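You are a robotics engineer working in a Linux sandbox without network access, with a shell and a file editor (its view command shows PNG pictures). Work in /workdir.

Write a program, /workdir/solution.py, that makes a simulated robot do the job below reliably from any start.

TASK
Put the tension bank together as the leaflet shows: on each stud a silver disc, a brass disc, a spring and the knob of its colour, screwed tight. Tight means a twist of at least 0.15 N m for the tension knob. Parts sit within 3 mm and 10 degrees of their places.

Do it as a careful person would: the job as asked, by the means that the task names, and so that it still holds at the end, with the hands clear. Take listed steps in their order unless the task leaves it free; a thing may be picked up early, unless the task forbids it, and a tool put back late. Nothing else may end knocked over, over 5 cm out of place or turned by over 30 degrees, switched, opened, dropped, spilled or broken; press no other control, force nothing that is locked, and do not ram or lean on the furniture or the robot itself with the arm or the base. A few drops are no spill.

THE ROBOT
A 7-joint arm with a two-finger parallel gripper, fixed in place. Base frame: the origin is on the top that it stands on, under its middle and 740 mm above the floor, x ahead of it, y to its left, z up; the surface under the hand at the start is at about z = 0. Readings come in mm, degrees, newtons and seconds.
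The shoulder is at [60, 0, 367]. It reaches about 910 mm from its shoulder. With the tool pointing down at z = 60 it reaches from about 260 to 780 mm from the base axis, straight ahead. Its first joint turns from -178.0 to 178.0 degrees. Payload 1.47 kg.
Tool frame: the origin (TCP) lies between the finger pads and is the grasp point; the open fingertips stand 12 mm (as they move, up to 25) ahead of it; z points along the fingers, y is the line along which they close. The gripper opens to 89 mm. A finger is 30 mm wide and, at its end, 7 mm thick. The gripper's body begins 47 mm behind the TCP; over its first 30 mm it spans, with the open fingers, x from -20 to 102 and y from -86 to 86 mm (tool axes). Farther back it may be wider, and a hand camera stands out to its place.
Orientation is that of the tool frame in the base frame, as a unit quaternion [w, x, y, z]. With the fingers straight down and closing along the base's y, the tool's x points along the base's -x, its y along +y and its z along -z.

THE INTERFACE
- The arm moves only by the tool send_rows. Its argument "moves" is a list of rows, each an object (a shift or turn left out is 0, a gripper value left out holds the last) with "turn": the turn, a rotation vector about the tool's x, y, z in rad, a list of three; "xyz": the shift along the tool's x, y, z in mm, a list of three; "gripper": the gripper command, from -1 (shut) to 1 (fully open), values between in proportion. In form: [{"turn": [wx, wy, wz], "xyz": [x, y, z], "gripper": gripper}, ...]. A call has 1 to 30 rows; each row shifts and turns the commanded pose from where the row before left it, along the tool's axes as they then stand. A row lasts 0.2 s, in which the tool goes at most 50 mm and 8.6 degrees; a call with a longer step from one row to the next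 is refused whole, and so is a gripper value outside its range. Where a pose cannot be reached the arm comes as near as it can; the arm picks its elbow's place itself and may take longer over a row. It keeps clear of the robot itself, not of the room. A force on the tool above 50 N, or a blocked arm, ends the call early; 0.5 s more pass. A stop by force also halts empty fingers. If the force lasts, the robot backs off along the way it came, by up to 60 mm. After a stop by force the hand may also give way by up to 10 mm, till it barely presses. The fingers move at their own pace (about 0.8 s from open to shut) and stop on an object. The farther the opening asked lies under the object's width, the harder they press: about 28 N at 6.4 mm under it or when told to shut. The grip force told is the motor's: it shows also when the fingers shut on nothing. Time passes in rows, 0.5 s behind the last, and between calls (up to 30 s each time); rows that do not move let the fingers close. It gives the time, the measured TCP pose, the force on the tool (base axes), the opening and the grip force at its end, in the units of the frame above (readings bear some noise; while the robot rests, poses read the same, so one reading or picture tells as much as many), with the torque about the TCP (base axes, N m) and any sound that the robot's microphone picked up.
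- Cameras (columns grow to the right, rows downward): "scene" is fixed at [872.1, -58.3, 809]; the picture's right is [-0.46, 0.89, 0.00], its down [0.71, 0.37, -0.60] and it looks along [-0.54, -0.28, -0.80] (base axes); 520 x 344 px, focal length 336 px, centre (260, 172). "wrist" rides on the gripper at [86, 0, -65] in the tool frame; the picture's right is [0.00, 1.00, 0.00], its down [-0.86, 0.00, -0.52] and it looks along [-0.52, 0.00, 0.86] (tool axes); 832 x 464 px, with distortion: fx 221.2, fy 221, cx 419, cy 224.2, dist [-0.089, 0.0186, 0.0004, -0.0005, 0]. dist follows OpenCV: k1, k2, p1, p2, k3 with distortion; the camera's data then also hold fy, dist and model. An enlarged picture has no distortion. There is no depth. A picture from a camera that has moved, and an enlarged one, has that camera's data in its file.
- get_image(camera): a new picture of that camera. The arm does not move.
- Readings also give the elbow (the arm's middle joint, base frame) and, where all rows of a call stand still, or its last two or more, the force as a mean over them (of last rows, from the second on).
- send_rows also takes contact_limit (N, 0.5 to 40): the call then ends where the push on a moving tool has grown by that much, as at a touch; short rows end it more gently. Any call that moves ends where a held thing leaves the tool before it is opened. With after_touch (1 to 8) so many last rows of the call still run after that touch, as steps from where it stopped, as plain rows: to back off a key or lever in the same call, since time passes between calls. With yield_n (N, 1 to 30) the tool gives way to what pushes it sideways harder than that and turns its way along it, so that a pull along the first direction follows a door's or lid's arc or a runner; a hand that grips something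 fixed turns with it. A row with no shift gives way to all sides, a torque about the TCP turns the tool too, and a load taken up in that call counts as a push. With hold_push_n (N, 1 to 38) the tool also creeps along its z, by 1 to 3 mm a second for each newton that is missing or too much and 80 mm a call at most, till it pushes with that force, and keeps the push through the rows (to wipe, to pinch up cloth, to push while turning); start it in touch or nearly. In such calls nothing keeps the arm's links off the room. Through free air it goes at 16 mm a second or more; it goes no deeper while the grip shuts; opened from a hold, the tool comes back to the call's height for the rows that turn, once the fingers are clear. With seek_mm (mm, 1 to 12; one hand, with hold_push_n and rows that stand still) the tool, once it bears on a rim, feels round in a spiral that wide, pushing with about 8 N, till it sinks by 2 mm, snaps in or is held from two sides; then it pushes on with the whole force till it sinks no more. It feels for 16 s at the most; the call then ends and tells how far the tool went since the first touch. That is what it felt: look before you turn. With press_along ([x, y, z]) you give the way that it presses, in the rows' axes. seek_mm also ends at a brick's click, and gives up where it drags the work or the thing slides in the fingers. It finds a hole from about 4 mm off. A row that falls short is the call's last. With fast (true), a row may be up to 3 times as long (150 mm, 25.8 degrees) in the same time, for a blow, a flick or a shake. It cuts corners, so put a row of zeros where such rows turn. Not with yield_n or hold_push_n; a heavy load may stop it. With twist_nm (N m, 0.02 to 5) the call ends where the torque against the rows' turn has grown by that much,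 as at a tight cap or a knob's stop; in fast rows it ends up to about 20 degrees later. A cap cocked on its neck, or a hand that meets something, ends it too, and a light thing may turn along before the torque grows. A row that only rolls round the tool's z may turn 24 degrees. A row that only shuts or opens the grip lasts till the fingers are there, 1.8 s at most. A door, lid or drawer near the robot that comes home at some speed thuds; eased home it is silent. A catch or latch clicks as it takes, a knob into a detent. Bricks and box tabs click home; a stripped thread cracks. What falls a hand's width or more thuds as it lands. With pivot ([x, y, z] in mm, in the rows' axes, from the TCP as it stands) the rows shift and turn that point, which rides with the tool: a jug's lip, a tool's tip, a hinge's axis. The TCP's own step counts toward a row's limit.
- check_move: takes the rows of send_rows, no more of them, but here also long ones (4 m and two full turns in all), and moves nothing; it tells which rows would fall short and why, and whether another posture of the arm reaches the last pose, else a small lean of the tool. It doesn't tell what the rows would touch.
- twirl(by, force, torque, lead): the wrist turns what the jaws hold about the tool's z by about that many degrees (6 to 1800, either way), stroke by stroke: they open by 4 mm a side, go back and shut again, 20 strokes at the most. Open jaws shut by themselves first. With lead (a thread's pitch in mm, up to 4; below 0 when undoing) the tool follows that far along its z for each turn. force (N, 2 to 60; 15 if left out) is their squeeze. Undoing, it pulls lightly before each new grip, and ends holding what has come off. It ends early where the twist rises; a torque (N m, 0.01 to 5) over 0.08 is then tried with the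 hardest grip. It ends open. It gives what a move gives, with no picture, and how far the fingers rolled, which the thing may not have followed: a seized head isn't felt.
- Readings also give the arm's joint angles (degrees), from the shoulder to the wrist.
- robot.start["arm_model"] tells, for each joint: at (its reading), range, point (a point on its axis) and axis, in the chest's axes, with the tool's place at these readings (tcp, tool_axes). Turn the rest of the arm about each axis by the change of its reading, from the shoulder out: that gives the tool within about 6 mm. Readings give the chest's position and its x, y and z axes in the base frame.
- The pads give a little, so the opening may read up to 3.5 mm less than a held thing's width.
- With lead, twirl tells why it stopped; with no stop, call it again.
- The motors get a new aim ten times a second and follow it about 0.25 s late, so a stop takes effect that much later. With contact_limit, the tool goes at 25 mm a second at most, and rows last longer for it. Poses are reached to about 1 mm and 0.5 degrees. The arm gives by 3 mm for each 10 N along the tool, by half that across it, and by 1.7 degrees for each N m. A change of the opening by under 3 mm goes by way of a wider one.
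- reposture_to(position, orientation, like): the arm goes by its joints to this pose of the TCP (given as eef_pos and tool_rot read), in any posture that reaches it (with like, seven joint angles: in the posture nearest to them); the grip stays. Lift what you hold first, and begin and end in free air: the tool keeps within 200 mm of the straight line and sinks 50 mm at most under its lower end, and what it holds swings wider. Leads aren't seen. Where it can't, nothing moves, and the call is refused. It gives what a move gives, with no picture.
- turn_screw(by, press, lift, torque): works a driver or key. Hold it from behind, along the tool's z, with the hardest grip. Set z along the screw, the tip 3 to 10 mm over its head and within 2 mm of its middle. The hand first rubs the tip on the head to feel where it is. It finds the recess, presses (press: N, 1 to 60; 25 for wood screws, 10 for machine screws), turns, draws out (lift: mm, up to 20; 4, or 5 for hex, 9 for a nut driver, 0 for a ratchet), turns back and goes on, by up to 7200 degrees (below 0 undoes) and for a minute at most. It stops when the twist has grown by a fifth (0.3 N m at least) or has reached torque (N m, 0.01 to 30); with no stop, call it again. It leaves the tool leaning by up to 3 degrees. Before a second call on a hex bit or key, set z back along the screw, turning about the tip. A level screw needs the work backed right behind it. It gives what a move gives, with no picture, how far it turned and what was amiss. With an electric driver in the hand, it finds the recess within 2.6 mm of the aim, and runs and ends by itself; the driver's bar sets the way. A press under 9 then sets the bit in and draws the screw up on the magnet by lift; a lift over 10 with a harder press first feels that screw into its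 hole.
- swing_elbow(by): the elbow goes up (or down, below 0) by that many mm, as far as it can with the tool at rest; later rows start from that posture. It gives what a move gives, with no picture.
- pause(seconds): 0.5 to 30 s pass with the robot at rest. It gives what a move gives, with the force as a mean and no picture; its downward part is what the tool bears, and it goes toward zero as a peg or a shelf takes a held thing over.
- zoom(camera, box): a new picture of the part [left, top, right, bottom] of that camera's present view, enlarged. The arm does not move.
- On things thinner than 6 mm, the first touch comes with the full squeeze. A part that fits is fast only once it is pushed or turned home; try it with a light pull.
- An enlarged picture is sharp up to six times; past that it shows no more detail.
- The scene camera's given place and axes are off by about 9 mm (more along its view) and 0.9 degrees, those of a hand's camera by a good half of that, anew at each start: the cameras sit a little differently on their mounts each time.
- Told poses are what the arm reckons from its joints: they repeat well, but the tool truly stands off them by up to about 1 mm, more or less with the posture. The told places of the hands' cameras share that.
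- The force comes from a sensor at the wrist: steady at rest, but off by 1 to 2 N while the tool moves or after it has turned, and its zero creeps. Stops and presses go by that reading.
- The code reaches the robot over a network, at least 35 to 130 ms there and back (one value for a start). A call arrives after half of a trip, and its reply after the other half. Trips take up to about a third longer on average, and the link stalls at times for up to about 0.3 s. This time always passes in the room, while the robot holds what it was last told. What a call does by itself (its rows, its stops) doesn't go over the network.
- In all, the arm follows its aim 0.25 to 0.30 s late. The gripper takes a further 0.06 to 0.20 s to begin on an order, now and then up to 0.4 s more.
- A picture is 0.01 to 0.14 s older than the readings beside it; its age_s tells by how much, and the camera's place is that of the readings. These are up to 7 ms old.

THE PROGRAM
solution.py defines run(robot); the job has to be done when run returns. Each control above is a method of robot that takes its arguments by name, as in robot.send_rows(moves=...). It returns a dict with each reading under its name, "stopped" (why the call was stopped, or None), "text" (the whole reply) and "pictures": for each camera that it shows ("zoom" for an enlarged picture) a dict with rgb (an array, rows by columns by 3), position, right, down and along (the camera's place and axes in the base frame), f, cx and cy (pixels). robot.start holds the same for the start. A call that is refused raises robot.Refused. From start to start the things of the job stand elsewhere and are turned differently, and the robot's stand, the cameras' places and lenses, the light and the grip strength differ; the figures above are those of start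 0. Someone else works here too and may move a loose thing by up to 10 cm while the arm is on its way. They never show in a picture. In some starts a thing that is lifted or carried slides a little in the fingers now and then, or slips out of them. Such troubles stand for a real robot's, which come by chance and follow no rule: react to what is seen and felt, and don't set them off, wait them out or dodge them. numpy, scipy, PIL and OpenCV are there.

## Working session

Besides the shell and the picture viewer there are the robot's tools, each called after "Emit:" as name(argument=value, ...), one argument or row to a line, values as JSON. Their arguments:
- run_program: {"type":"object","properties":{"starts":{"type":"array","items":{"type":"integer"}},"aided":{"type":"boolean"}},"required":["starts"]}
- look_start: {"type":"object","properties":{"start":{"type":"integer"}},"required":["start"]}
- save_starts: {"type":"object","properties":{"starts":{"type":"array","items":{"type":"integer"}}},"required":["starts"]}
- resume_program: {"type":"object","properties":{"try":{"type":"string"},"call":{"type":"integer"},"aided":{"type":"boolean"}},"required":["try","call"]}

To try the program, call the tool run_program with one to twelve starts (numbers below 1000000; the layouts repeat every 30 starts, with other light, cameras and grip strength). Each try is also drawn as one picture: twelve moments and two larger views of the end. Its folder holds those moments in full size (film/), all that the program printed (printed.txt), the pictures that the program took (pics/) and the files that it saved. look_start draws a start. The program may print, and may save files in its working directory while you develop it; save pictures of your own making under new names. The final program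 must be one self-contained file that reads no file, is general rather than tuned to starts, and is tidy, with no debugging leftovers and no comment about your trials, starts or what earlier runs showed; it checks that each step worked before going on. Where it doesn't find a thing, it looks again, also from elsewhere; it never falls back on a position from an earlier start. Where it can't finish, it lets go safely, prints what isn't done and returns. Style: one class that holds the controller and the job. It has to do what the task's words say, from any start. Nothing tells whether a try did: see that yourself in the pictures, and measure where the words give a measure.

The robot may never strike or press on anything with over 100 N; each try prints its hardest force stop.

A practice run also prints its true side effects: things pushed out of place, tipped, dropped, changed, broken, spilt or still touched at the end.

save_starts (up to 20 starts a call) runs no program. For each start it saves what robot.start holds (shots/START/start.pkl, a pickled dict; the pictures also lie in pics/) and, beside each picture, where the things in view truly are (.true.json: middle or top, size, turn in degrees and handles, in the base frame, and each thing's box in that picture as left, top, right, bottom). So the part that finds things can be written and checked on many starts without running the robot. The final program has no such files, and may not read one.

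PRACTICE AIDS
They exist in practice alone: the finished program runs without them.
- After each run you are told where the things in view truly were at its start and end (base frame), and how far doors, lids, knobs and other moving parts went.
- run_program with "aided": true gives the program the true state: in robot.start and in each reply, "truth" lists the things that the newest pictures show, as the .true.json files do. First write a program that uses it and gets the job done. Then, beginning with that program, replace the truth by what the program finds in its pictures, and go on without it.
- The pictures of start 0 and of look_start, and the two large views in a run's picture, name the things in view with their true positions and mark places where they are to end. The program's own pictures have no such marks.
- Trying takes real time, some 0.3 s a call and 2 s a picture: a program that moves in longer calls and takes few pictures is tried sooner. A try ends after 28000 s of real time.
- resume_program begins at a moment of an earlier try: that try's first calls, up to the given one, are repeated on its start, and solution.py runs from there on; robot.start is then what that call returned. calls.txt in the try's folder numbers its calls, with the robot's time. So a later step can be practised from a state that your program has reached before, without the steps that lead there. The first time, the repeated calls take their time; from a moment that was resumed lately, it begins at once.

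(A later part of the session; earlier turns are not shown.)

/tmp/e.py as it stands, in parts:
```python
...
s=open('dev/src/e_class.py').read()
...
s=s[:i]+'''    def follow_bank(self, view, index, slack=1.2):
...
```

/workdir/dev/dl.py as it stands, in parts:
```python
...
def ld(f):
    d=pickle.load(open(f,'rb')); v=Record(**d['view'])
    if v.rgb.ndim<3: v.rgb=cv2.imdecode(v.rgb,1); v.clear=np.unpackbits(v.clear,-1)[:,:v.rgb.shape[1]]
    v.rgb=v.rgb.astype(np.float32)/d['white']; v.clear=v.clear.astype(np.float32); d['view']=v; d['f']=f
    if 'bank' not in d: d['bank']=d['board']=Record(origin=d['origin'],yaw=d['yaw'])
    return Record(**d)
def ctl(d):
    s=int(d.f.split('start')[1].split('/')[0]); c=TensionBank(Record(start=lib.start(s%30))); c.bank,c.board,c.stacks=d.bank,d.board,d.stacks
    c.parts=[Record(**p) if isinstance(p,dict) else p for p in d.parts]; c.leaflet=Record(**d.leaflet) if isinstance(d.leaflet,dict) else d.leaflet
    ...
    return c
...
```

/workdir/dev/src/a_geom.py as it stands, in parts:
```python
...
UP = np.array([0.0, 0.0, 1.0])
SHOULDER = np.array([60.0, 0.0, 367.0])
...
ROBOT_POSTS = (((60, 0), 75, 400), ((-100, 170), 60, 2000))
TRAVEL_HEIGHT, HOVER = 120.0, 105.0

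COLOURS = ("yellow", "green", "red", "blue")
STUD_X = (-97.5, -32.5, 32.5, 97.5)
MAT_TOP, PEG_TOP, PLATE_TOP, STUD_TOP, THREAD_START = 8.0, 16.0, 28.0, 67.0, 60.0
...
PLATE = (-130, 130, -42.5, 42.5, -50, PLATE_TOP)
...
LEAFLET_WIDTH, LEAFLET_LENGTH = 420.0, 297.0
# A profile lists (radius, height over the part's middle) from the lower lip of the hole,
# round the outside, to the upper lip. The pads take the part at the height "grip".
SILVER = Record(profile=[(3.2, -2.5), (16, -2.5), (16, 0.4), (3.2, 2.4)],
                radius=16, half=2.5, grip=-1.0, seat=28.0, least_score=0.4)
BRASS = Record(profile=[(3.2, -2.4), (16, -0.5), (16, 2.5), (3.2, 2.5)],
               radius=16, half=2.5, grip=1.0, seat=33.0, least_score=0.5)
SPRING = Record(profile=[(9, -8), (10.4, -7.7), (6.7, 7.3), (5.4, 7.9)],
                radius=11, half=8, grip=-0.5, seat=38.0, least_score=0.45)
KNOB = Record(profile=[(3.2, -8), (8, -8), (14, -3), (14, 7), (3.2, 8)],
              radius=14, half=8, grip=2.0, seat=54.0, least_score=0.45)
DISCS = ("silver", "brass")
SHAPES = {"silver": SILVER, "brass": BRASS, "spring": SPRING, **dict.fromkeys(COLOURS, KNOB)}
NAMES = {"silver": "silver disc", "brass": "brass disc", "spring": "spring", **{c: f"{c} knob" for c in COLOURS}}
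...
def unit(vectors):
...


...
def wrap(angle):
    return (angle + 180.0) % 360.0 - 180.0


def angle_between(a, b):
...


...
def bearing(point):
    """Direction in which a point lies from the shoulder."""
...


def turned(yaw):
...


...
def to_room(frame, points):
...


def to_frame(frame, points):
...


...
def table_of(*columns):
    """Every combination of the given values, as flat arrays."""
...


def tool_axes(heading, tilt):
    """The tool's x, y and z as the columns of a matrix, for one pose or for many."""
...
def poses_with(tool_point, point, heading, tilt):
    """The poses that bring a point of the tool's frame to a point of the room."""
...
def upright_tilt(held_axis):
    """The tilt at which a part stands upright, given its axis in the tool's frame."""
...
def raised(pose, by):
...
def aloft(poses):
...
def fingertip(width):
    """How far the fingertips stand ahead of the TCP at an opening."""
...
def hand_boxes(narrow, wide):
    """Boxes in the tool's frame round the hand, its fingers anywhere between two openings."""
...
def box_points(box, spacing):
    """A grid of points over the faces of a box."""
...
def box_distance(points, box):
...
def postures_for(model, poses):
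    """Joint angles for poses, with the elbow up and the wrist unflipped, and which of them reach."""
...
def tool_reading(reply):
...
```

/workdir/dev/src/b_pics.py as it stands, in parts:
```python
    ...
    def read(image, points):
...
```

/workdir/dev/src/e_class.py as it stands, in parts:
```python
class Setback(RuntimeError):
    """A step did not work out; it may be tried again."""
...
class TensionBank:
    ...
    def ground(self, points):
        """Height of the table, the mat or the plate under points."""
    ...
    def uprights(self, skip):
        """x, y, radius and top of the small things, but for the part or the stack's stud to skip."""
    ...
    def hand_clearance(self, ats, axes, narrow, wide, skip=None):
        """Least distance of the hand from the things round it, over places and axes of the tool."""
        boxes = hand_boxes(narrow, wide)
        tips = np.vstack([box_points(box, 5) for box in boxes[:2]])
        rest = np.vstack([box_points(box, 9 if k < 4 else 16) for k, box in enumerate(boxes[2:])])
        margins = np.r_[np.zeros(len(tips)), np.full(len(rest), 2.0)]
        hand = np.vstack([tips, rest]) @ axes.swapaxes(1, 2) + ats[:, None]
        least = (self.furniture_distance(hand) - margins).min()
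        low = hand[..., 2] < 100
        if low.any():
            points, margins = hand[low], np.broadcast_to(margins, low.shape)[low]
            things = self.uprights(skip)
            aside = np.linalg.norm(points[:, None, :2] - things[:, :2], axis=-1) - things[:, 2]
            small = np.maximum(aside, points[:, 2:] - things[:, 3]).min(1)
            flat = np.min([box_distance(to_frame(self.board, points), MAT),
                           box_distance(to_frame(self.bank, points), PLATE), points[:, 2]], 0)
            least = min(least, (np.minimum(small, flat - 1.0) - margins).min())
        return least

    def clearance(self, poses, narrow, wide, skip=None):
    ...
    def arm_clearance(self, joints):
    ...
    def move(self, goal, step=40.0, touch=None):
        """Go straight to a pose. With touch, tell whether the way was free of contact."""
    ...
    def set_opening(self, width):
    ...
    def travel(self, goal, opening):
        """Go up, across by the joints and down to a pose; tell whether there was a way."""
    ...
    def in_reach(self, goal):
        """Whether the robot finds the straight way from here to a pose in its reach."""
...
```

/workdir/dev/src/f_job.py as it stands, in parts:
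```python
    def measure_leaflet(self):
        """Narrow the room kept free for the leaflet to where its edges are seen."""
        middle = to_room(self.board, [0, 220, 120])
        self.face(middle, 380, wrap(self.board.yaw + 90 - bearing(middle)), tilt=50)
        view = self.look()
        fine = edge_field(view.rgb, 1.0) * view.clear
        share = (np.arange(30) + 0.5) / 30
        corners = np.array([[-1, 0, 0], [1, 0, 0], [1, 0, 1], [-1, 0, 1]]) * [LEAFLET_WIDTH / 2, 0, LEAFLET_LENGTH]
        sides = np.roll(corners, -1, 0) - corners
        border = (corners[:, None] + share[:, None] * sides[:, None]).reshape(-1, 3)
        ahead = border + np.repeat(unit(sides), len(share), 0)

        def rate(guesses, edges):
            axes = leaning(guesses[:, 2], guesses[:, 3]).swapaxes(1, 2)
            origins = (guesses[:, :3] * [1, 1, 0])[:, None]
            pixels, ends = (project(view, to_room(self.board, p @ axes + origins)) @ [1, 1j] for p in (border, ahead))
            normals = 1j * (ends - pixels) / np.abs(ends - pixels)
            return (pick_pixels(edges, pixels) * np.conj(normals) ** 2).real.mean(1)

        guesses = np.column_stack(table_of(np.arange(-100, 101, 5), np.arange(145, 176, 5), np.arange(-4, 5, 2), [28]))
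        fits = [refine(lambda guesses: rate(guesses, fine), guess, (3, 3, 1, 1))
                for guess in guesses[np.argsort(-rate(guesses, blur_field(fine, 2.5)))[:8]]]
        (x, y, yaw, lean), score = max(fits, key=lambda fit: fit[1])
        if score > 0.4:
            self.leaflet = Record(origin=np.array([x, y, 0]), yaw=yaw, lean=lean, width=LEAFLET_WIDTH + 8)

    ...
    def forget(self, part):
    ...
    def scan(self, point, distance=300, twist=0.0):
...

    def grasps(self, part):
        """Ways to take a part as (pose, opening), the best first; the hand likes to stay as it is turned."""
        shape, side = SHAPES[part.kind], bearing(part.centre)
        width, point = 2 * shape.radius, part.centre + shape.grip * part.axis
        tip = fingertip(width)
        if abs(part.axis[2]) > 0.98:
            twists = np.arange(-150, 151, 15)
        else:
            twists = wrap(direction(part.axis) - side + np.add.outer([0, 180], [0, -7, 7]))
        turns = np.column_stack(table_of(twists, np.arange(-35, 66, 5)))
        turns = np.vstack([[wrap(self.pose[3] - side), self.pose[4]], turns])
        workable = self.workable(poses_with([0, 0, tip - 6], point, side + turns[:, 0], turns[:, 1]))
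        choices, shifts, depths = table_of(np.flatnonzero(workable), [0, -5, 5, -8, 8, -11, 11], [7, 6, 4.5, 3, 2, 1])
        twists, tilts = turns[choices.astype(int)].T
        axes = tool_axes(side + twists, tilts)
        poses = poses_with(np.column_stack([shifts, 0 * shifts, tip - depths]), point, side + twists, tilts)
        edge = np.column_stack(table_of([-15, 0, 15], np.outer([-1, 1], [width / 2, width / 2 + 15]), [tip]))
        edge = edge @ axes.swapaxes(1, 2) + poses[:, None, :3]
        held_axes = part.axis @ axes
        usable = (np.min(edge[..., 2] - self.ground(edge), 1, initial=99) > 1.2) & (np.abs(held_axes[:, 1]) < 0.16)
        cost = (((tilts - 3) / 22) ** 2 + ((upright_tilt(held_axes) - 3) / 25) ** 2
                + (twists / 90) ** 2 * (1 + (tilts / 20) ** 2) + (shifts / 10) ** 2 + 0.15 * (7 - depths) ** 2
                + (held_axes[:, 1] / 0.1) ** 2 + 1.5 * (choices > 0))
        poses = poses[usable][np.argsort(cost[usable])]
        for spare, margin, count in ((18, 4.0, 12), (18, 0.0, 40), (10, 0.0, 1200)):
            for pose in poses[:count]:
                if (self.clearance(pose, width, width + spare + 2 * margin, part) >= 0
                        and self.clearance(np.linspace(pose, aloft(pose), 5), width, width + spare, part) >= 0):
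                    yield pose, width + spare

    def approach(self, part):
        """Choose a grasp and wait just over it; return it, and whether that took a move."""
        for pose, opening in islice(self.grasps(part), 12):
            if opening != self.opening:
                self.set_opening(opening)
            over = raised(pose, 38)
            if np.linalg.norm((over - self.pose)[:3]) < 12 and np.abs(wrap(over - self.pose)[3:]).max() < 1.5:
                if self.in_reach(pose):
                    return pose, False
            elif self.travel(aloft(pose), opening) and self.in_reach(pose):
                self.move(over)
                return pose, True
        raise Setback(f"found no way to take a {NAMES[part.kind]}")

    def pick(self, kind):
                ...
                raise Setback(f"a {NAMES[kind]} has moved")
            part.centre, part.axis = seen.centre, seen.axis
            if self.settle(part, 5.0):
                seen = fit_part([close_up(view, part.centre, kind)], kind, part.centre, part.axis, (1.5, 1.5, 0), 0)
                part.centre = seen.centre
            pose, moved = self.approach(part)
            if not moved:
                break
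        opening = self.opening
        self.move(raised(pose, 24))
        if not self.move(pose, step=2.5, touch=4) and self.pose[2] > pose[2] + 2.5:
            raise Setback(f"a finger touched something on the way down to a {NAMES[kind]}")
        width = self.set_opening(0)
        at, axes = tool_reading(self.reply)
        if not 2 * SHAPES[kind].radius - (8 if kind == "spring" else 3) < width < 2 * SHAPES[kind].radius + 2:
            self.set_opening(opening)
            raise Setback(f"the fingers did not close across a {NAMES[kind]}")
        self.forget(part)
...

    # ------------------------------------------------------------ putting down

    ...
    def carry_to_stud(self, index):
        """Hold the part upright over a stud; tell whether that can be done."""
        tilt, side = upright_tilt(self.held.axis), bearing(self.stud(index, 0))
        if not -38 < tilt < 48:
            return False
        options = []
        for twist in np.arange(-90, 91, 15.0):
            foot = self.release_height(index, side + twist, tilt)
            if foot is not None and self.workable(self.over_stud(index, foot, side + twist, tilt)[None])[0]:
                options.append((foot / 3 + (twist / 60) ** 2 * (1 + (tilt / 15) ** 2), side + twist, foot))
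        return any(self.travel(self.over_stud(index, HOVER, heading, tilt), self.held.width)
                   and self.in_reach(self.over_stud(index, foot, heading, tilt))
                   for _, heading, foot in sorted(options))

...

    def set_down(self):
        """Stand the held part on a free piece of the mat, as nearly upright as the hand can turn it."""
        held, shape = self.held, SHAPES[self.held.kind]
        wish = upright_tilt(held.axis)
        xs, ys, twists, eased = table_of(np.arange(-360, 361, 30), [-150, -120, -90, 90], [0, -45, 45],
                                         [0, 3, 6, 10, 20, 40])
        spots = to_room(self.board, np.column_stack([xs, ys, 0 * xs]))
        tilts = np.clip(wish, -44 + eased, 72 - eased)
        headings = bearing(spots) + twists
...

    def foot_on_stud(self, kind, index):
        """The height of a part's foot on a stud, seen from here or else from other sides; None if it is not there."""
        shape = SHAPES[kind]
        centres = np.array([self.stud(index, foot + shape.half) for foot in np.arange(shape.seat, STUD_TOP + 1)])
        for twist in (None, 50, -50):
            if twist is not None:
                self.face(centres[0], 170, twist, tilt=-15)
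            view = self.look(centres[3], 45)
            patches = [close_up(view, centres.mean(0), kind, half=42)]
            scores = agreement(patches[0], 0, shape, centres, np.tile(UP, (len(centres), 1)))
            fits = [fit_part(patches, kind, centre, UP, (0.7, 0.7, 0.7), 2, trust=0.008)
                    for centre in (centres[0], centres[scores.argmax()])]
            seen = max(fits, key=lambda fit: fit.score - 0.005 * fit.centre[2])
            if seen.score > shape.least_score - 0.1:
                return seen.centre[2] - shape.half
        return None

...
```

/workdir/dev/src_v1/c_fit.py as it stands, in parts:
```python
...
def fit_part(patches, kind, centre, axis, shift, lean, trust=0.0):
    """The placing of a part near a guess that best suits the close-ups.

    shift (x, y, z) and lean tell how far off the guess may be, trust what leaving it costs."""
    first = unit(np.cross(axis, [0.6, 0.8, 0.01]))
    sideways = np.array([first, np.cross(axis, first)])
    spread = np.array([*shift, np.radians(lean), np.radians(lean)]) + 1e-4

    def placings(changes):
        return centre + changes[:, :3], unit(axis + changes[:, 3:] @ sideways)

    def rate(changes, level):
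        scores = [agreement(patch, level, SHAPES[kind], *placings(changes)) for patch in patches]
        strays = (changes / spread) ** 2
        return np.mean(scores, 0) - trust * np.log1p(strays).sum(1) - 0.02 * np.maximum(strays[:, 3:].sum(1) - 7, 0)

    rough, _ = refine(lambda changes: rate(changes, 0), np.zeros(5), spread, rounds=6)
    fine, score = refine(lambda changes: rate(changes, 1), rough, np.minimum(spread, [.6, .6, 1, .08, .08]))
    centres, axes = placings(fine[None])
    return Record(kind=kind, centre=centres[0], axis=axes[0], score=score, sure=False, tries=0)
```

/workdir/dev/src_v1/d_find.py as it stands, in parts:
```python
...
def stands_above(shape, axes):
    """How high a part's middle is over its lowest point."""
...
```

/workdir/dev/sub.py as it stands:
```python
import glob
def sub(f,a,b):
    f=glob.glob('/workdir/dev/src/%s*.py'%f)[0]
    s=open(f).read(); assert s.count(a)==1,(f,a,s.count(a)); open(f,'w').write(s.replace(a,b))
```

View /workdir/dev/m.png

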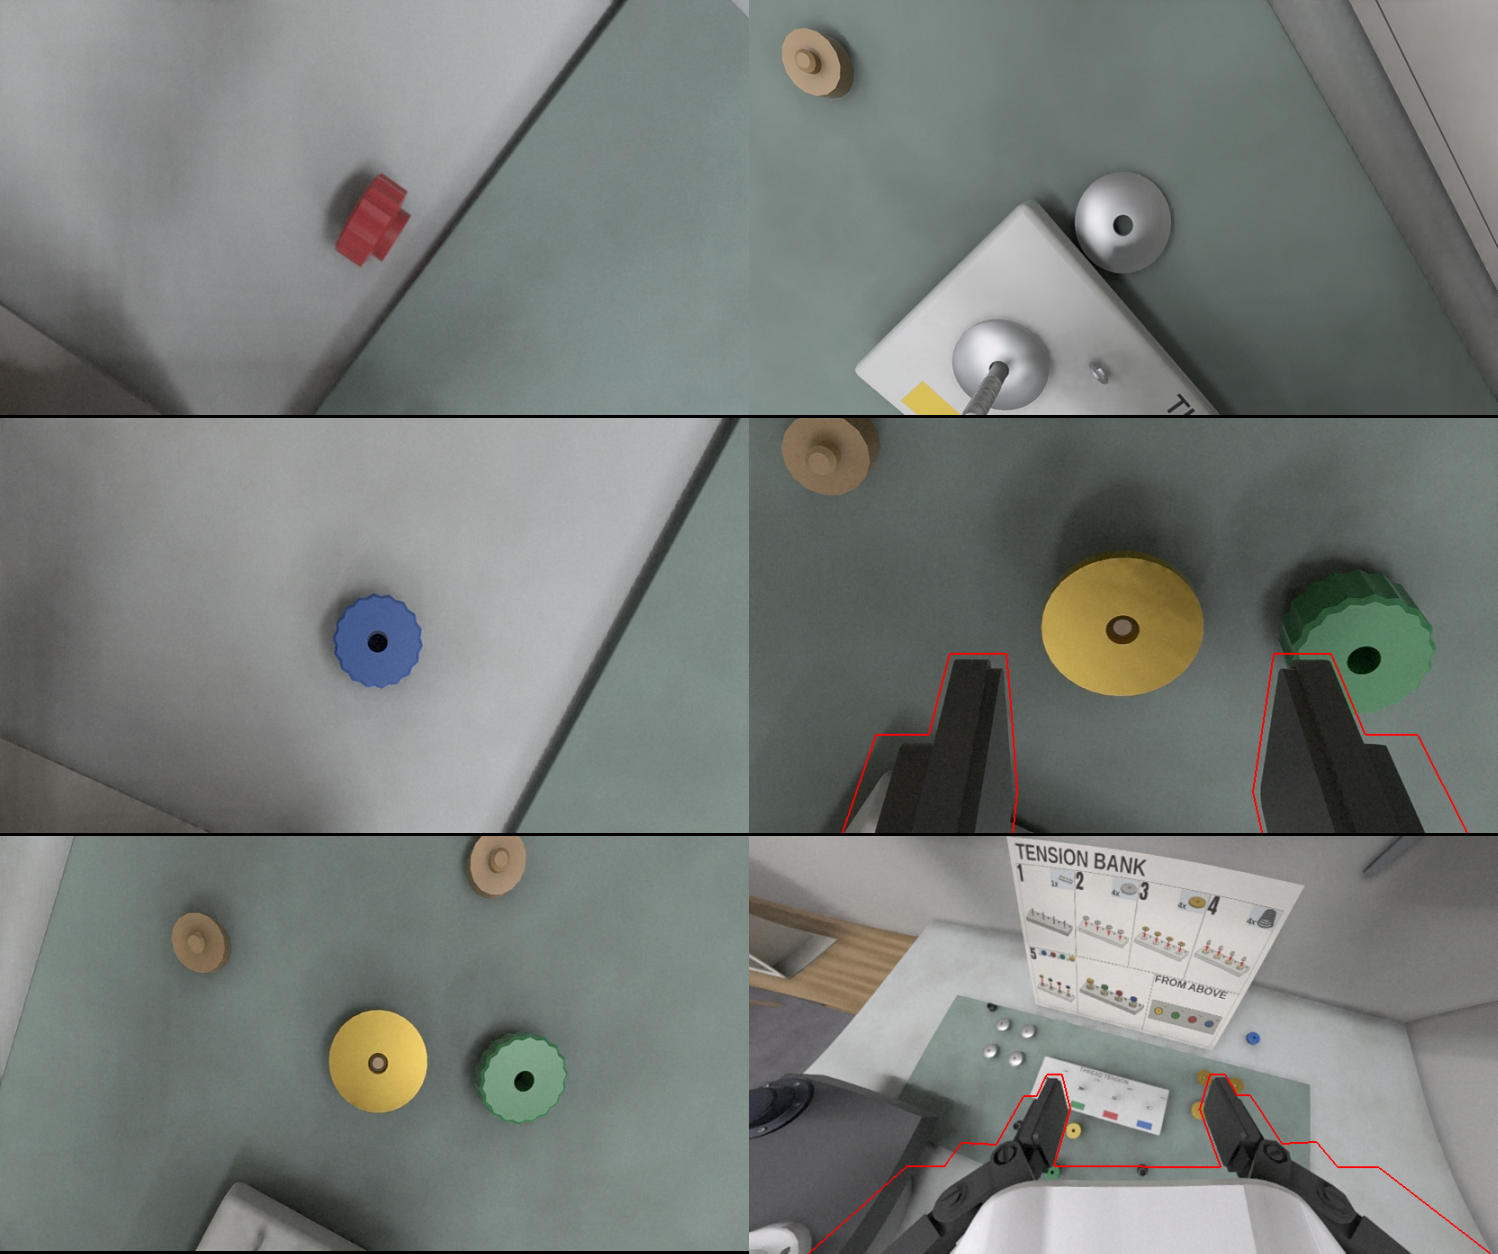

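```bash
cd /workdir; export OMP_NUM_THREADS=1 OPENBLAS_NUM_THREADS=1; cat > /tmp/a.py <<'E'
exec(open('dev/dl.py').read())
for f,k in [('016_start19/v076','blue'),('016_start29/v072','red')]:
    d=ld('runs/%s.pkl'%f); c=ctl(d); p=[p for p in c.parts if p.kind==k][0]; print(f,p.centre,p.axis,to_frame(c.board,p.centre))
    side=bearing(p.centre)
    for tw in (-60,-45,-30,-15,0,15,30,45,53,60):
        tilts=np.arange(0,71,5.); poses=poses_with([0,0,18],p.centre+2*UP,side+tw+0*tilts,tilts)
        q,r=postures_for(c.arm,poses); q2,r2=postures_for(c.arm,aloft(poses))
        a=c.arm_clearance(q); a2=c.arm_clearance(q2)
        print(tw,' '.join('%s%s%4.0f%4.0f%4.0f|'%('R' if r[i] else '-','R' if r2[i] else '-',a[i],a2[i],c.clearance(poses[i],28,40,p)) for i in range(1,len(tilts),2)))
    print(len(list(islice(c.grasps(p),20))))
E
python3 /tmp/a.py; grep -A3 'pic 76 examine' runs/016_start19/log.txt | cut -c1-200; python3 - <<'E'
import json,glob
print(glob.glob('/workdir/shots/19/pics/*'))
E
```

```text
016_start19/v076 [687.37 537.06   8.  ] [ 0. -0.  1.] [293.18 200.51   8.  ]
-60 --  -0 -18   1| --  27   1 -11| --  10  20 -30| --  -8  26 -45| -- -36  -2 -59| -- -43 -13 -69| -- -57 -32 -81|
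-45 --  -1 -20   1| --  24  -5 -11| --  11  12 -27| --  -6  26 -42| -R -27   6 -57| -R -41  -4 -69| -R -53 -16 -83|
-30 --  -3 -23   1| --  19 -12 -10| --  16   3 -21| -R   0  30 -34| RR -14  34 -41| RR -21  27 -50| R- -31  19 -60|
-15 --  -4 -26   1| --  13 -21  -7| --  24 -13 -15| RR  13  22 -24| RR  12  55 -33| RR   9  57 -41| RR   2  52 -46|
0 --  -5 -28   1| --   9 -29  -5| --  33 -28 -14| RR  31  11 -20| RR  35  48 -23| RR  35  81 -25| RR  31  80 -29|
15 --  -6 -30   1| --   9 -30  -5| --  34 -23  -9| RR  49  13 -12| RR  54  49 -14| RR  55  82 -16| RR  54 103 -18|
30 --  -7 -30   1| --  12 -22  -1| --  41  -5  -4| -R  66  25  -5| RR  72  57  -6| RR  75  90  -7| R-  73 116 -13|
45 --  -7 -29   1| --  16 -13  -1| --  49   7  -3| --  83  32  -5| -R  92  63  -6| -R  94  94  -7| -R  94 120 -13|
53 --  -7 -28   1| --  18  -9  -1| --  52  12  -3| --  91  37  -5| -- 106  71  -6| -- 113  97  -7| -- 114 121 -13|
60 --  -7 -28   1| --  19  -7  -1| --  54  15  -3| --  93  41  -5| -- 116  83  -6| -- 116  97  -7| -- 121 126 -13|
0
016_start29/v072 [706.29 487.34  14.  ] [-0.07  1.    0.07] [310.76 152.04  14.  ]
-60 --  -6 -20  -0| --   3 -26  -1| --  35  -4  -1| --  24  22 -10| --  -3  30 -26| -- -11  16 -37| -- -31  -7 -50|
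-45 --  -4 -19  -1| --   3 -30  -3| --  32 -13  -4| -R  26  16  -6| -R   4  47 -19| RR  -9  36 -30| RR -23  23 -42|
-30 --  -2 -16  -1| --   4 -30  -3| -R  28 -23  -5| RR  38  17  -7| RR  31  52  -6| RR  23  67 -11| --  12  58 -20|
-15 --   2 -12  -1| --   8 -21  -3| -R  28 -16  -5| RR  59  21  -7| RR  57  55  -6| RR  53  88  -6| RR  45  92  -9|
0 --   5  -9  -1| --  17 -10  -3| RR  38   1  -5| RR  80  33  -6| RR  81  64  -5| RR  80  95  -4| RR  76 121  -8|
15 --   9  -5  -1| --  27   2  -3| -R  52  19  -4| RR  94  48  -4| RR 103  78  -3| RR 104 105  -3| RR 101 131  -7|
30 --  12  -1  -1| --  36  11  -1| -R  68  29  -1| RR 109  61  -0| RR 123  91  -0| RR 125 117  -2| -- 124 143  -7|
45 --  15   2   3| --  44  19   4| --  79  40   3| -R 119  68   1| -R 141  97  -0| RR 146 124  -1| RR 145 150  -7|
53 --  16   3   7| --  48  23   5| --  84  46   3| -- 123  72   1| -- 152  97  -0| -R 156 125  -1| -R 151 151  -7|
60 --  16   4   3| --  50  26   4| --  87  50   3| -- 126  76   1| -- 156 108  -0| -- 161 125  -1| -- 166 151  -7|
0
 pic 76 examine [615 497 136 25 15]
A blue [687.1 536.3 8.0] ax[0.00 0.00 1.00] s0.71 TRUE tension knob d[1.9 -0.3 0.0] tilt 0
SETBACK <run_path>.Setback: found no way to take a blue knob
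MOUNT blue 3
['/workdir/shots/19/pics/000_wrist.true.json', '/workdir/shots/19/pics/000_scene.png', '/workdir/shots/19/pics/000_wrist.json', '/workdir/shots/19/pics/000_scene.json', '/workdir/shots/19/pics/000_scene.true.json', '/workdir/shots/19/pics/000_wrist.png']
```

View /workdir/runs/016_start19/film.png

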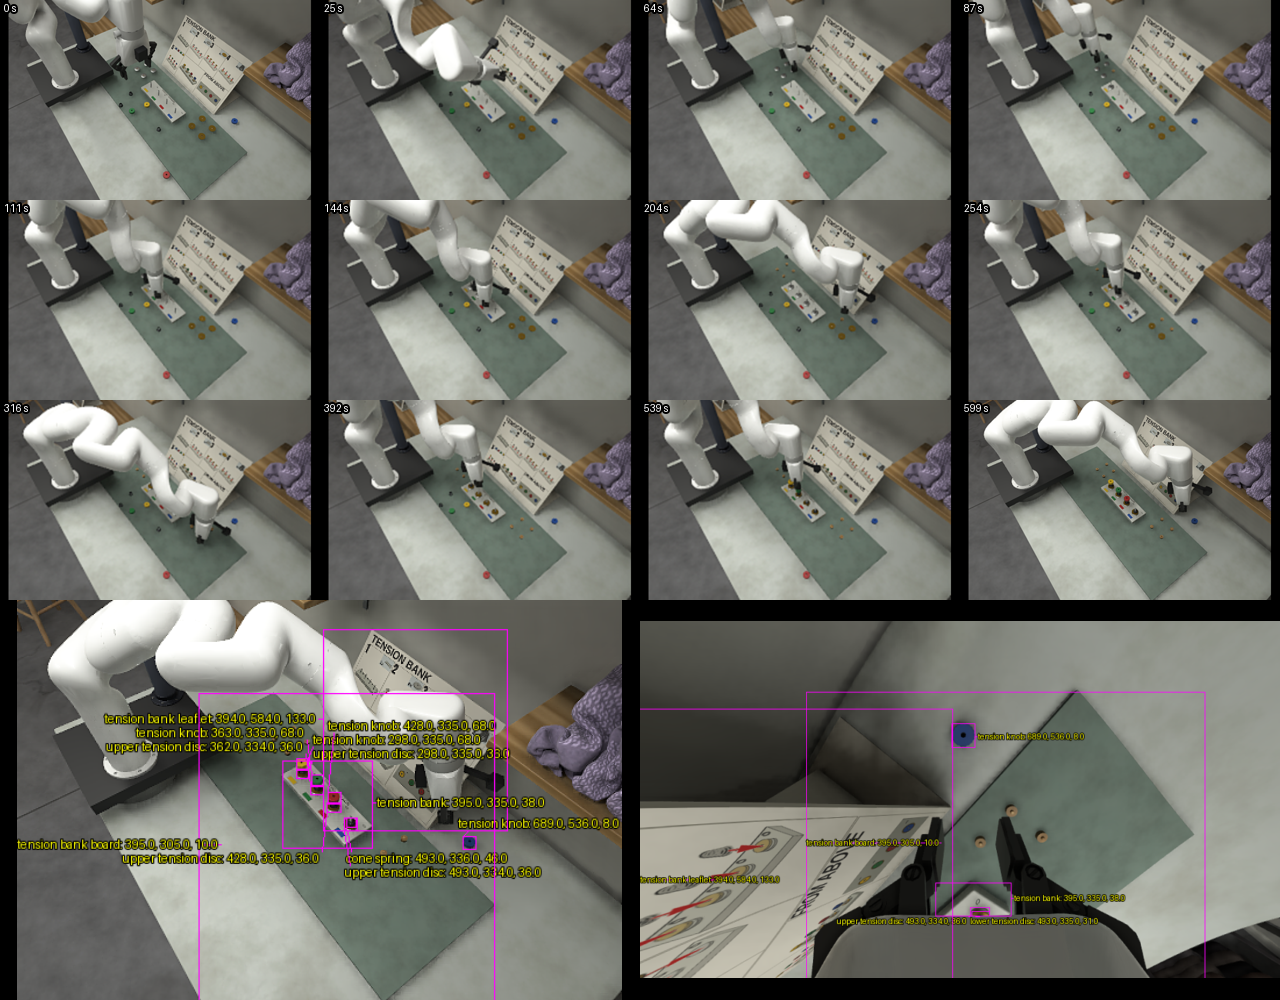

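```bash
cd /workdir; export OMP_NUM_THREADS=1 OPENBLAS_NUM_THREADS=1; cat > /tmp/e.py <<'E'
exec(open('/workdir/dev/sub.py').read())
s=open('dev/src/f_job.py').read()
i=s.index('    def grasps('); j=s.index('    def approach(')
s=s[:i]+'''    def grasp_poses(self, part):
        """Poses in which the pads would close on a part, the best first. The hand likes to stay as it is
        turned. A grasp that is askew to the part's axis comes last: it only serves to fetch the part."""
        shape, side = SHAPES[part.kind], bearing(part.centre)
        width, point = 2 * shape.radius, part.centre + shape.grip * part.axis
        turns = np.column_stack(table_of(np.arange(-150, 151, 5), np.arange(-35, 66, 5)))
        turns = np.vstack([[wrap(self.pose[3] - side), self.pose[4]], turns])
        workable = self.workable(poses_with([0, 0, fingertip(width) - 6], point, side + turns[:, 0], turns[:, 1]))
        choices, shifts, depths = table_of(np.flatnonzero(workable), [0, -5, 5, -8, 8, -11, 11, -13, 13],
                                           [7, 6, 4.5, 3, 2, 1])
        twists, tilts = turns[choices.astype(int)].T
        pads = np.column_stack([shifts, 0 * shifts, fingertip(width) - depths])
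        poses = poses_with(pads, point, side + twists, tilts)
        held_axes = part.axis @ tool_axes(side + twists, tilts)
        askew, gaps = np.abs(held_axes[:, 1]), self.floor_gaps(poses, width)
        cost = (((tilts - 3) / 22) ** 2 + ((upright_tilt(held_axes) - 3) / 25) ** 2
                + (twists / 90) ** 2 * (1 + (tilts / 20) ** 2) + (shifts / 10) ** 4 + np.abs(shifts) / 10
                + 0.15 * (7 - depths) ** 2 + 1.5 * (choices > 0) + 2 * (gaps < 1.2)
                + np.where(askew < SQUARE, (askew / 0.1) ** 2, 60 + 20 * askew))
        for heading in part.failed_headings:
            cost += 6 * np.cos(np.radians(poses[:, 3] - heading)) ** 8
        usable = (gaps > 0.3) & ((askew < 0.45) | (part.kind not in DISCS))
        return poses[usable][np.argsort(cost[usable])]

    def floor_gaps(self, poses, width):
        """How far the fingertips are over what lies under them."""
        ends = np.column_stack(table_of([-15, 0, 15], np.outer([-1, 1], [width / 2, width / 2 + 13]), fingertip(width)))
        ends = ends @ tool_axes(poses[:, 3], poses[:, 4]).swapaxes(1, 2) + poses[:, None, :3]
        return np.min(ends[..., 2] - self.ground(ends), 1)

    def grasps(self, part):
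        """Grasps that leave the hand room, as (pose, opening); roomy ones first."""
        poses, width = self.grasp_poses(part), 2 * SHAPES[part.kind].radius
        for spare, margin, among, count in ((18, 4, 60, 20), (18, 0, 600, 80), (10, 0, len(poses), 1500)):
            ranks = np.unique(np.geomspace(1, max(among, 1), count).astype(int)) - 1
            for pose in poses[ranks[ranks < len(poses)]]:
                way = np.linspace(raised(pose, 0.8), aloft(pose), 5)
                if (self.clearance(way[0], width, width + spare + 2 * margin, part) >= 0
                        and self.clearance(way, width, width + spare, part) >= 0):
                    yield pose, width + spare

'''+s[j:]
i=s.index('        opening = self.opening\n'); j=s.index('    # ------------------------------------------------------------ putting down')
s=s[:i]+'''        self.close_on(part, pose)

    def close_on(self, part, pose):
        """Go down to a grasp and shut the fingers; for a flat part, first feel for what it lies on."""
        opening, full = self.opening, 2 * SHAPES[part.kind].radius
        extra = 5 if self.floor_gaps(pose[None], full)[0] < 1.5 else 0
        part.failed_headings.append(pose[3])
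        self.move(raised(pose, 24))
        if not self.move(raised(pose, -extra), step=2, touch=4) and self.pose[2] > pose[2] + 2.5:
            raise Setback(f"a finger touched something on the way down to a {NAMES[part.kind]}")
        width = self.set_opening(0)
        at, axes = tool_reading(self.reply)
        axis = part.axis @ axes
        square = abs(axis[1]) < SQUARE + 0.02
        if not (full - 3 if square and part.kind != "spring" else 12) < width < full + (2 if square else 5):
            self.set_opening(opening)
            raise Setback(f"the fingers did not close across a {NAMES[part.kind]}")
        self.forget(part)
        self.held = Record(kind=part.kind, width=width, centre=(part.centre - at) @ axes * [1, 0, 1],
                           axis=unit(axis * [1, not square, 1]))
        self.move(raised(self.pose, 8), step=4)

'''+s[j:]
i=s.index('    def set_down('); j=s.index('    def foot_on_stud(')
s=s[:i]+'''    def resting_places(self):
        """Poses in which to let go of the held part over a free piece of the mat, the best first.
        It is turned so that it settles upright if the hand can turn that far, else as far as it can."""
        held, shape = self.held, SHAPES[self.held.kind]
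        wish = upright_tilt(held.axis)
        xs, ys, twists, leans = table_of(np.arange(-360, 361, 30), [-150, -120, -90, 90], [0, -45, 45],
                                         np.arange(0, 150, 5))
        spots = to_room(self.board, np.column_stack([xs, ys, 0 * xs]))
        headings, tilts = bearing(spots) + twists, wish - np.sign(wish - 14) * leans
        axes = tool_axes(headings, tilts)
        corners = np.vstack([box_points(box, 500) for box in hand_boxes(held.width, held.width + 14)])
        heights = stands_above(shape, axes @ held.axis)
        drops = np.maximum(3.2 - heights - (axes[:, 2] @ (corners - held.centre).T).min(1), 0.5)
        spots[:, 2] = MAT_TOP + heights + drops
        things = self.uprights(None)
        room = (np.linalg.norm(spots[:, None, :2] - things[:, :2], axis=-1) - things[:, 2]).min(1)
        room = np.minimum(room, box_distance(to_frame(self.bank, spots) * [1, 1, 0], PLATE))
        radius = np.linalg.norm((spots - SHOULDER)[:, :2], axis=1)
        cost = (drops / 3 + leans / 8 + 25 * (leans > shape.steady) + np.abs(twists) / 30
                + np.abs(radius - 520) / 80 - np.minimum(room, 70) / 12)
        usable = (room > 35) & (radius < 680) & (drops < 40) & (tilts > -56) & (tilts < 80)
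        poses = poses_with(held.centre, spots, headings, tilts)[usable][np.argsort(cost[usable])]
        return poses[self.workable(poses)]

    def set_down(self):
        held = self.held
        clear = (pose for pose in self.resting_places() if self.clearance(pose, held.width, held.width + 14) >= 0)
        for pose in islice(clear, 30):
            if self.travel(aloft(pose), held.width) and self.in_reach(pose):
                self.move(raised(pose, 25))
                self.move(pose, step=2.5, touch=4)
                self.set_opening(held.width + 14)
                at, axes = tool_reading(self.reply)
                self.held = None
                self.move(raised(self.pose, 50), step=15)
                self.scan(at + axes @ held.centre, 200)
                return
        raise Setback(f"found no free place for a {NAMES[held.kind]}")

'''+s[j:]
open('dev/src/f_job.py','w').write(s)
sub('f_job','if not -38 < tilt < 48:','if not -38 < tilt < 48 or abs(self.held.axis[1]) > SQUARE:')
sub('f_job','width=LEAFLET_WIDTH + 8)','width=LEAFLET_WIDTH)')
sub('c_fit','sure=False, tries=0)','sure=False, tries=0,\n                  failed_headings=[])')
sub('a_geom','''The pads take the part at the height "grip".''','''The pads take the part at the height "grip". Let go
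# at a lean of up to "steady", it settles upright.''')
sub('a_geom','seat=28.0, least','seat=28.0, steady=70, least')
sub('a_geom','seat=33.0, least','seat=33.0, steady=70, least')
sub('a_geom','seat=38.0, least','seat=38.0, steady=30, least')
sub('a_geom','seat=54.0, least','seat=54.0, steady=25, least')
sub('a_geom','TRAVEL_HEIGHT, HOVER = 120.0, 105.0\n','TRAVEL_HEIGHT, HOVER = 120.0, 105.0\nSQUARE = 0.16  # the most of a part\'s axis that may lie along the closing line in a true grasp\n')
sub('e_class','''        tips = np.vstack([box_points(box, 5) for box in boxes[:2]])
''','''        across, sides, rises = table_of(np.arange(-15, 16, 5), [-1, 1], [5, 12, 20, 30])
        flanks = [across, sides * (wide / 2 + np.maximum(7 + 0.6 * rises, 13)), fingertip(wide) - rises]
        tips = np.vstack([np.column_stack(flanks), *(box_points(box, 5) for box in boxes[:2])])
''')
E
python3 /tmp/e.py; cat > /tmp/a.py <<'E'
exec(open('dev/dl.py').read())
for f,k,n in [('016_start19/v076','blue',0),('016_start29/v072','red',0),('016_start10/v031','silver',0),('016_start22/v044','brass',0),('016_start10/v031','silver',-1),('016_start10/v031','red',-1),('016_start10/v031','spring',0)]:
    d=ld('runs/%s.pkl'%f); c=ctl(d); c.leaflet.width=420; p=[p for p in c.parts if p.kind==k][0]; p.failed_headings=[]
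    if n: p.axis=-UP; 
    if n and k=='silver': p.centre=np.array([400,40,10.5])
    t=time.time(); g=list(islice(c.grasps(p),4)); print(f,k,p.centre,p.axis,'%.1fs'%(time.time()-t))
    for pose,o in g: A=tool_axes(*pose[3:]); print('   tw %.0f'%wrap(pose[3]-bearing(p.centre)),pose,o,(p.centre-pose[:3])@A,p.axis@A,c.floor_gaps(pose[None],2*SHAPES[k].radius))
    if g:
        pose=g[0][0]; A=tool_axes(*pose[3:]); c.held=Record(kind=k,width=2*SHAPES[k].radius,centre=(p.centre-pose[:3])@A,axis=p.axis@A); c.forget(p)
        t=time.time(); r=c.resting_places(); r0=next(q for q in r if c.clearance(q,c.held.width,c.held.width+14)>=0); A=tool_axes(*r0[3:]); ax=A@c.held.axis
        print('   rest',len(r),r0,'lean %.0f'%angle_between(ax,UP),'drop %.1f'%((r0[:3]+A@c.held.centre)[2]-8-stands_above(SHAPES[k],ax)),'%.1fs'%(time.time()-t))
E
python3 /tmp/a.py
```

```text
016_start19/v076 blue [687.37 537.06   8.  ] [ 0. -0.  1.] 1.8s
   tw 35 [685.07 528.12  28.19  75.57  50.  ] 46 [-9.53 -0.   20.06] [ 0.77  0.   -0.64] [0.78]
   tw 35 [685.74 530.73  29.85  75.57  50.  ] 38 [-12.53  -0.    19.06] [ 0.77  0.   -0.64] [2.44]
   tw 35 [685.55 529.99  30.49  75.57  50.  ] 38 [-12.53  -0.    20.06] [ 0.77  0.   -0.64] [3.08]
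   tw 30 [683.89 527.21  31.76  70.57  45.  ] 38 [-9.41 -0.   24.19] [ 0.71  0.   -0.71] [3.64]
   rest 3703 [536.18 182.99  38.61  21.02  50.  ] lean 0 drop 2.4 1.5s
016_start29/v072 red [706.29 487.34  14.  ] [-0.07  1.    0.07] 0.4s
   tw -35 [702.69 489.21  38.28   2.02  35.  ] 46 [-11.03   1.99  21.92] [ 0.01 -1.   -0.07] [1.38]
   tw -35 [705.18 489.29  38.2    2.02  35.  ] 46 [-13.03   1.99  20.42] [ 0.01 -1.   -0.07] [1.3]
   tw -35 [700.6  489.13  37.88   2.02  40.  ] 46 [-11.04   1.99  21.91] [ 0.02 -1.   -0.07] [1.26]
   tw -35 [703.09 489.22  38.02   2.02  40.  ] 46 [-13.04   1.99  20.41] [ 0.02 -1.   -0.07] [1.4]
   rest 1564 [550.88 189.67  46.28  20.91  10.82] lean 86 drop 0.5 1.0s
016_start10/v031 silver [603.3   45.31  10.5 ] [-0.  0.  1.] 0.6s
   tw -45 [607.12  42.08  33.05 -40.23   0.  ] 50 [-5.    0.   22.55] [-0.  0. -1.] [0.5]
   tw -50 [606.82  41.76  33.05 -45.23   0.  ] 50 [-5.    0.   22.55] [-0.  0. -1.] [0.5]
   tw -40 [609.83  40.7   33.05 -35.23   0.  ] 50 [-8.    0.   22.55] [-0.  0. -1.] [0.5]
   tw -50 [608.93  39.63  33.05 -45.23   0.  ] 50 [-8.    0.   22.55] [-0.  0. -1.] [0.5]
   rest 1515 [535.45 227.78  35.75  25.6   -0.  ] lean 0 drop 2.7 0.9s
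016_start22/v044 brass [ 633.49 -130.43   18.4 ] [ 0. -0.  1.] 0.7s
   tw 35 [ 633.49 -130.43   36.95   22.19    0.  ] 50 [-0.   -0.   18.55] [ 0.  0. -1.] [4.4]
   tw 40 [ 632.13 -131.13   36.89   27.19    5.  ] 50 [-0.09 -0.   18.55] [ 0.09  0.   -1.  ] [3.12]
   tw 45 [ 633.49 -130.43   36.95   32.19    0.  ] 50 [-0.   -0.   18.55] [ 0.  0. -1.] [4.4]
   tw -50 [ 633.49 -130.43   36.95  -62.81    0.  ] 50 [-0.    0.   18.55] [ 0. -0. -1.] [4.4]
   rest 1480 [ 523.56 -219.09   35.75  -25.3     0.  ] lean 0 drop 6.8 1.0s
016_start10/v031 silver [400.   40.   10.5] [-0. -0. -1.] 0.9s
   tw -40 [393.76  44.1   37.35 -33.29  45.  ] 50 [-13.71   0.    24.26] [-0.71  0.    0.71] [1.38]
   tw -65 [396.45  45.75  36.64 -58.29  45.  ] 50 [-13.71   0.    23.26] [-0.71  0.    0.71] [0.67]
   tw -25 [396.05  41.31  38.08 -18.29 -20.  ] 50 [13.34  0.   24.49] [0.34 0.   0.94] [1.88]
   tw 25 [393.65  36.08  37.35  31.71  45.  ] 42 [-13.71   0.    24.26] [-0.71  0.    0.71] [1.38]
   rest 1706 [553.62 236.49  39.92  25.6  -35.  ] lean 100 drop 4.1 0.7s
016_start10/v031 red [453.41  84.5   16.  ] [-0. -0. -1.] 0.6s
   tw -25 [444.49  86.54  36.28 -12.88  55.  ] 46 [-11.36   0.    19.13] [-0.82  0.    0.57] [1.78]
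   tw -20 [441.18  86.19  36.07  -7.88  55.  ] 46 [-9.36 -0.   21.63] [-0.82  0.    0.57] [1.58]
   tw -20 [444.35  85.76  36.28  -7.88  55.  ] 46 [-11.36  -0.    19.13] [-0.82  0.    0.57] [1.78]
   tw -25 [444.49  86.54  36.28 -12.88  55.  ] 46 [-11.36   0.    19.13] [-0.82  0.    0.57] [1.78]
   rest 2010 [546.47 233.06  39.61  25.6  -20.  ] lean 105 drop 2.2 0.7s
016_start10/v031 spring [502.96 323.5    8.  ] [0. 0. 1.] 0.6s
   tw -80 [502.96 323.5   26.46 -43.86   0.  ] 40 [-0.   -0.   18.46] [-0. -0. -1.] [1.5]
   tw -85 [502.96 323.5   26.46 -48.86   0.  ] 40 [-0.   -0.   18.46] [-0. -0. -1.] [1.5]
   tw 95 [502.96 323.5   26.46 131.14   0.  ] 40 [ 0.    0.   18.46] [ 0.  0. -1.] [1.5]
   tw 100 [502.96 323.5   26.46 136.14   0.  ] 40 [ 0.    0.   18.46] [ 0.  0. -1.] [1.5]
   rest 1445 [530.94 225.62  36.16  25.6   -0.  ] lean 0 drop 1.7 0.8s
```

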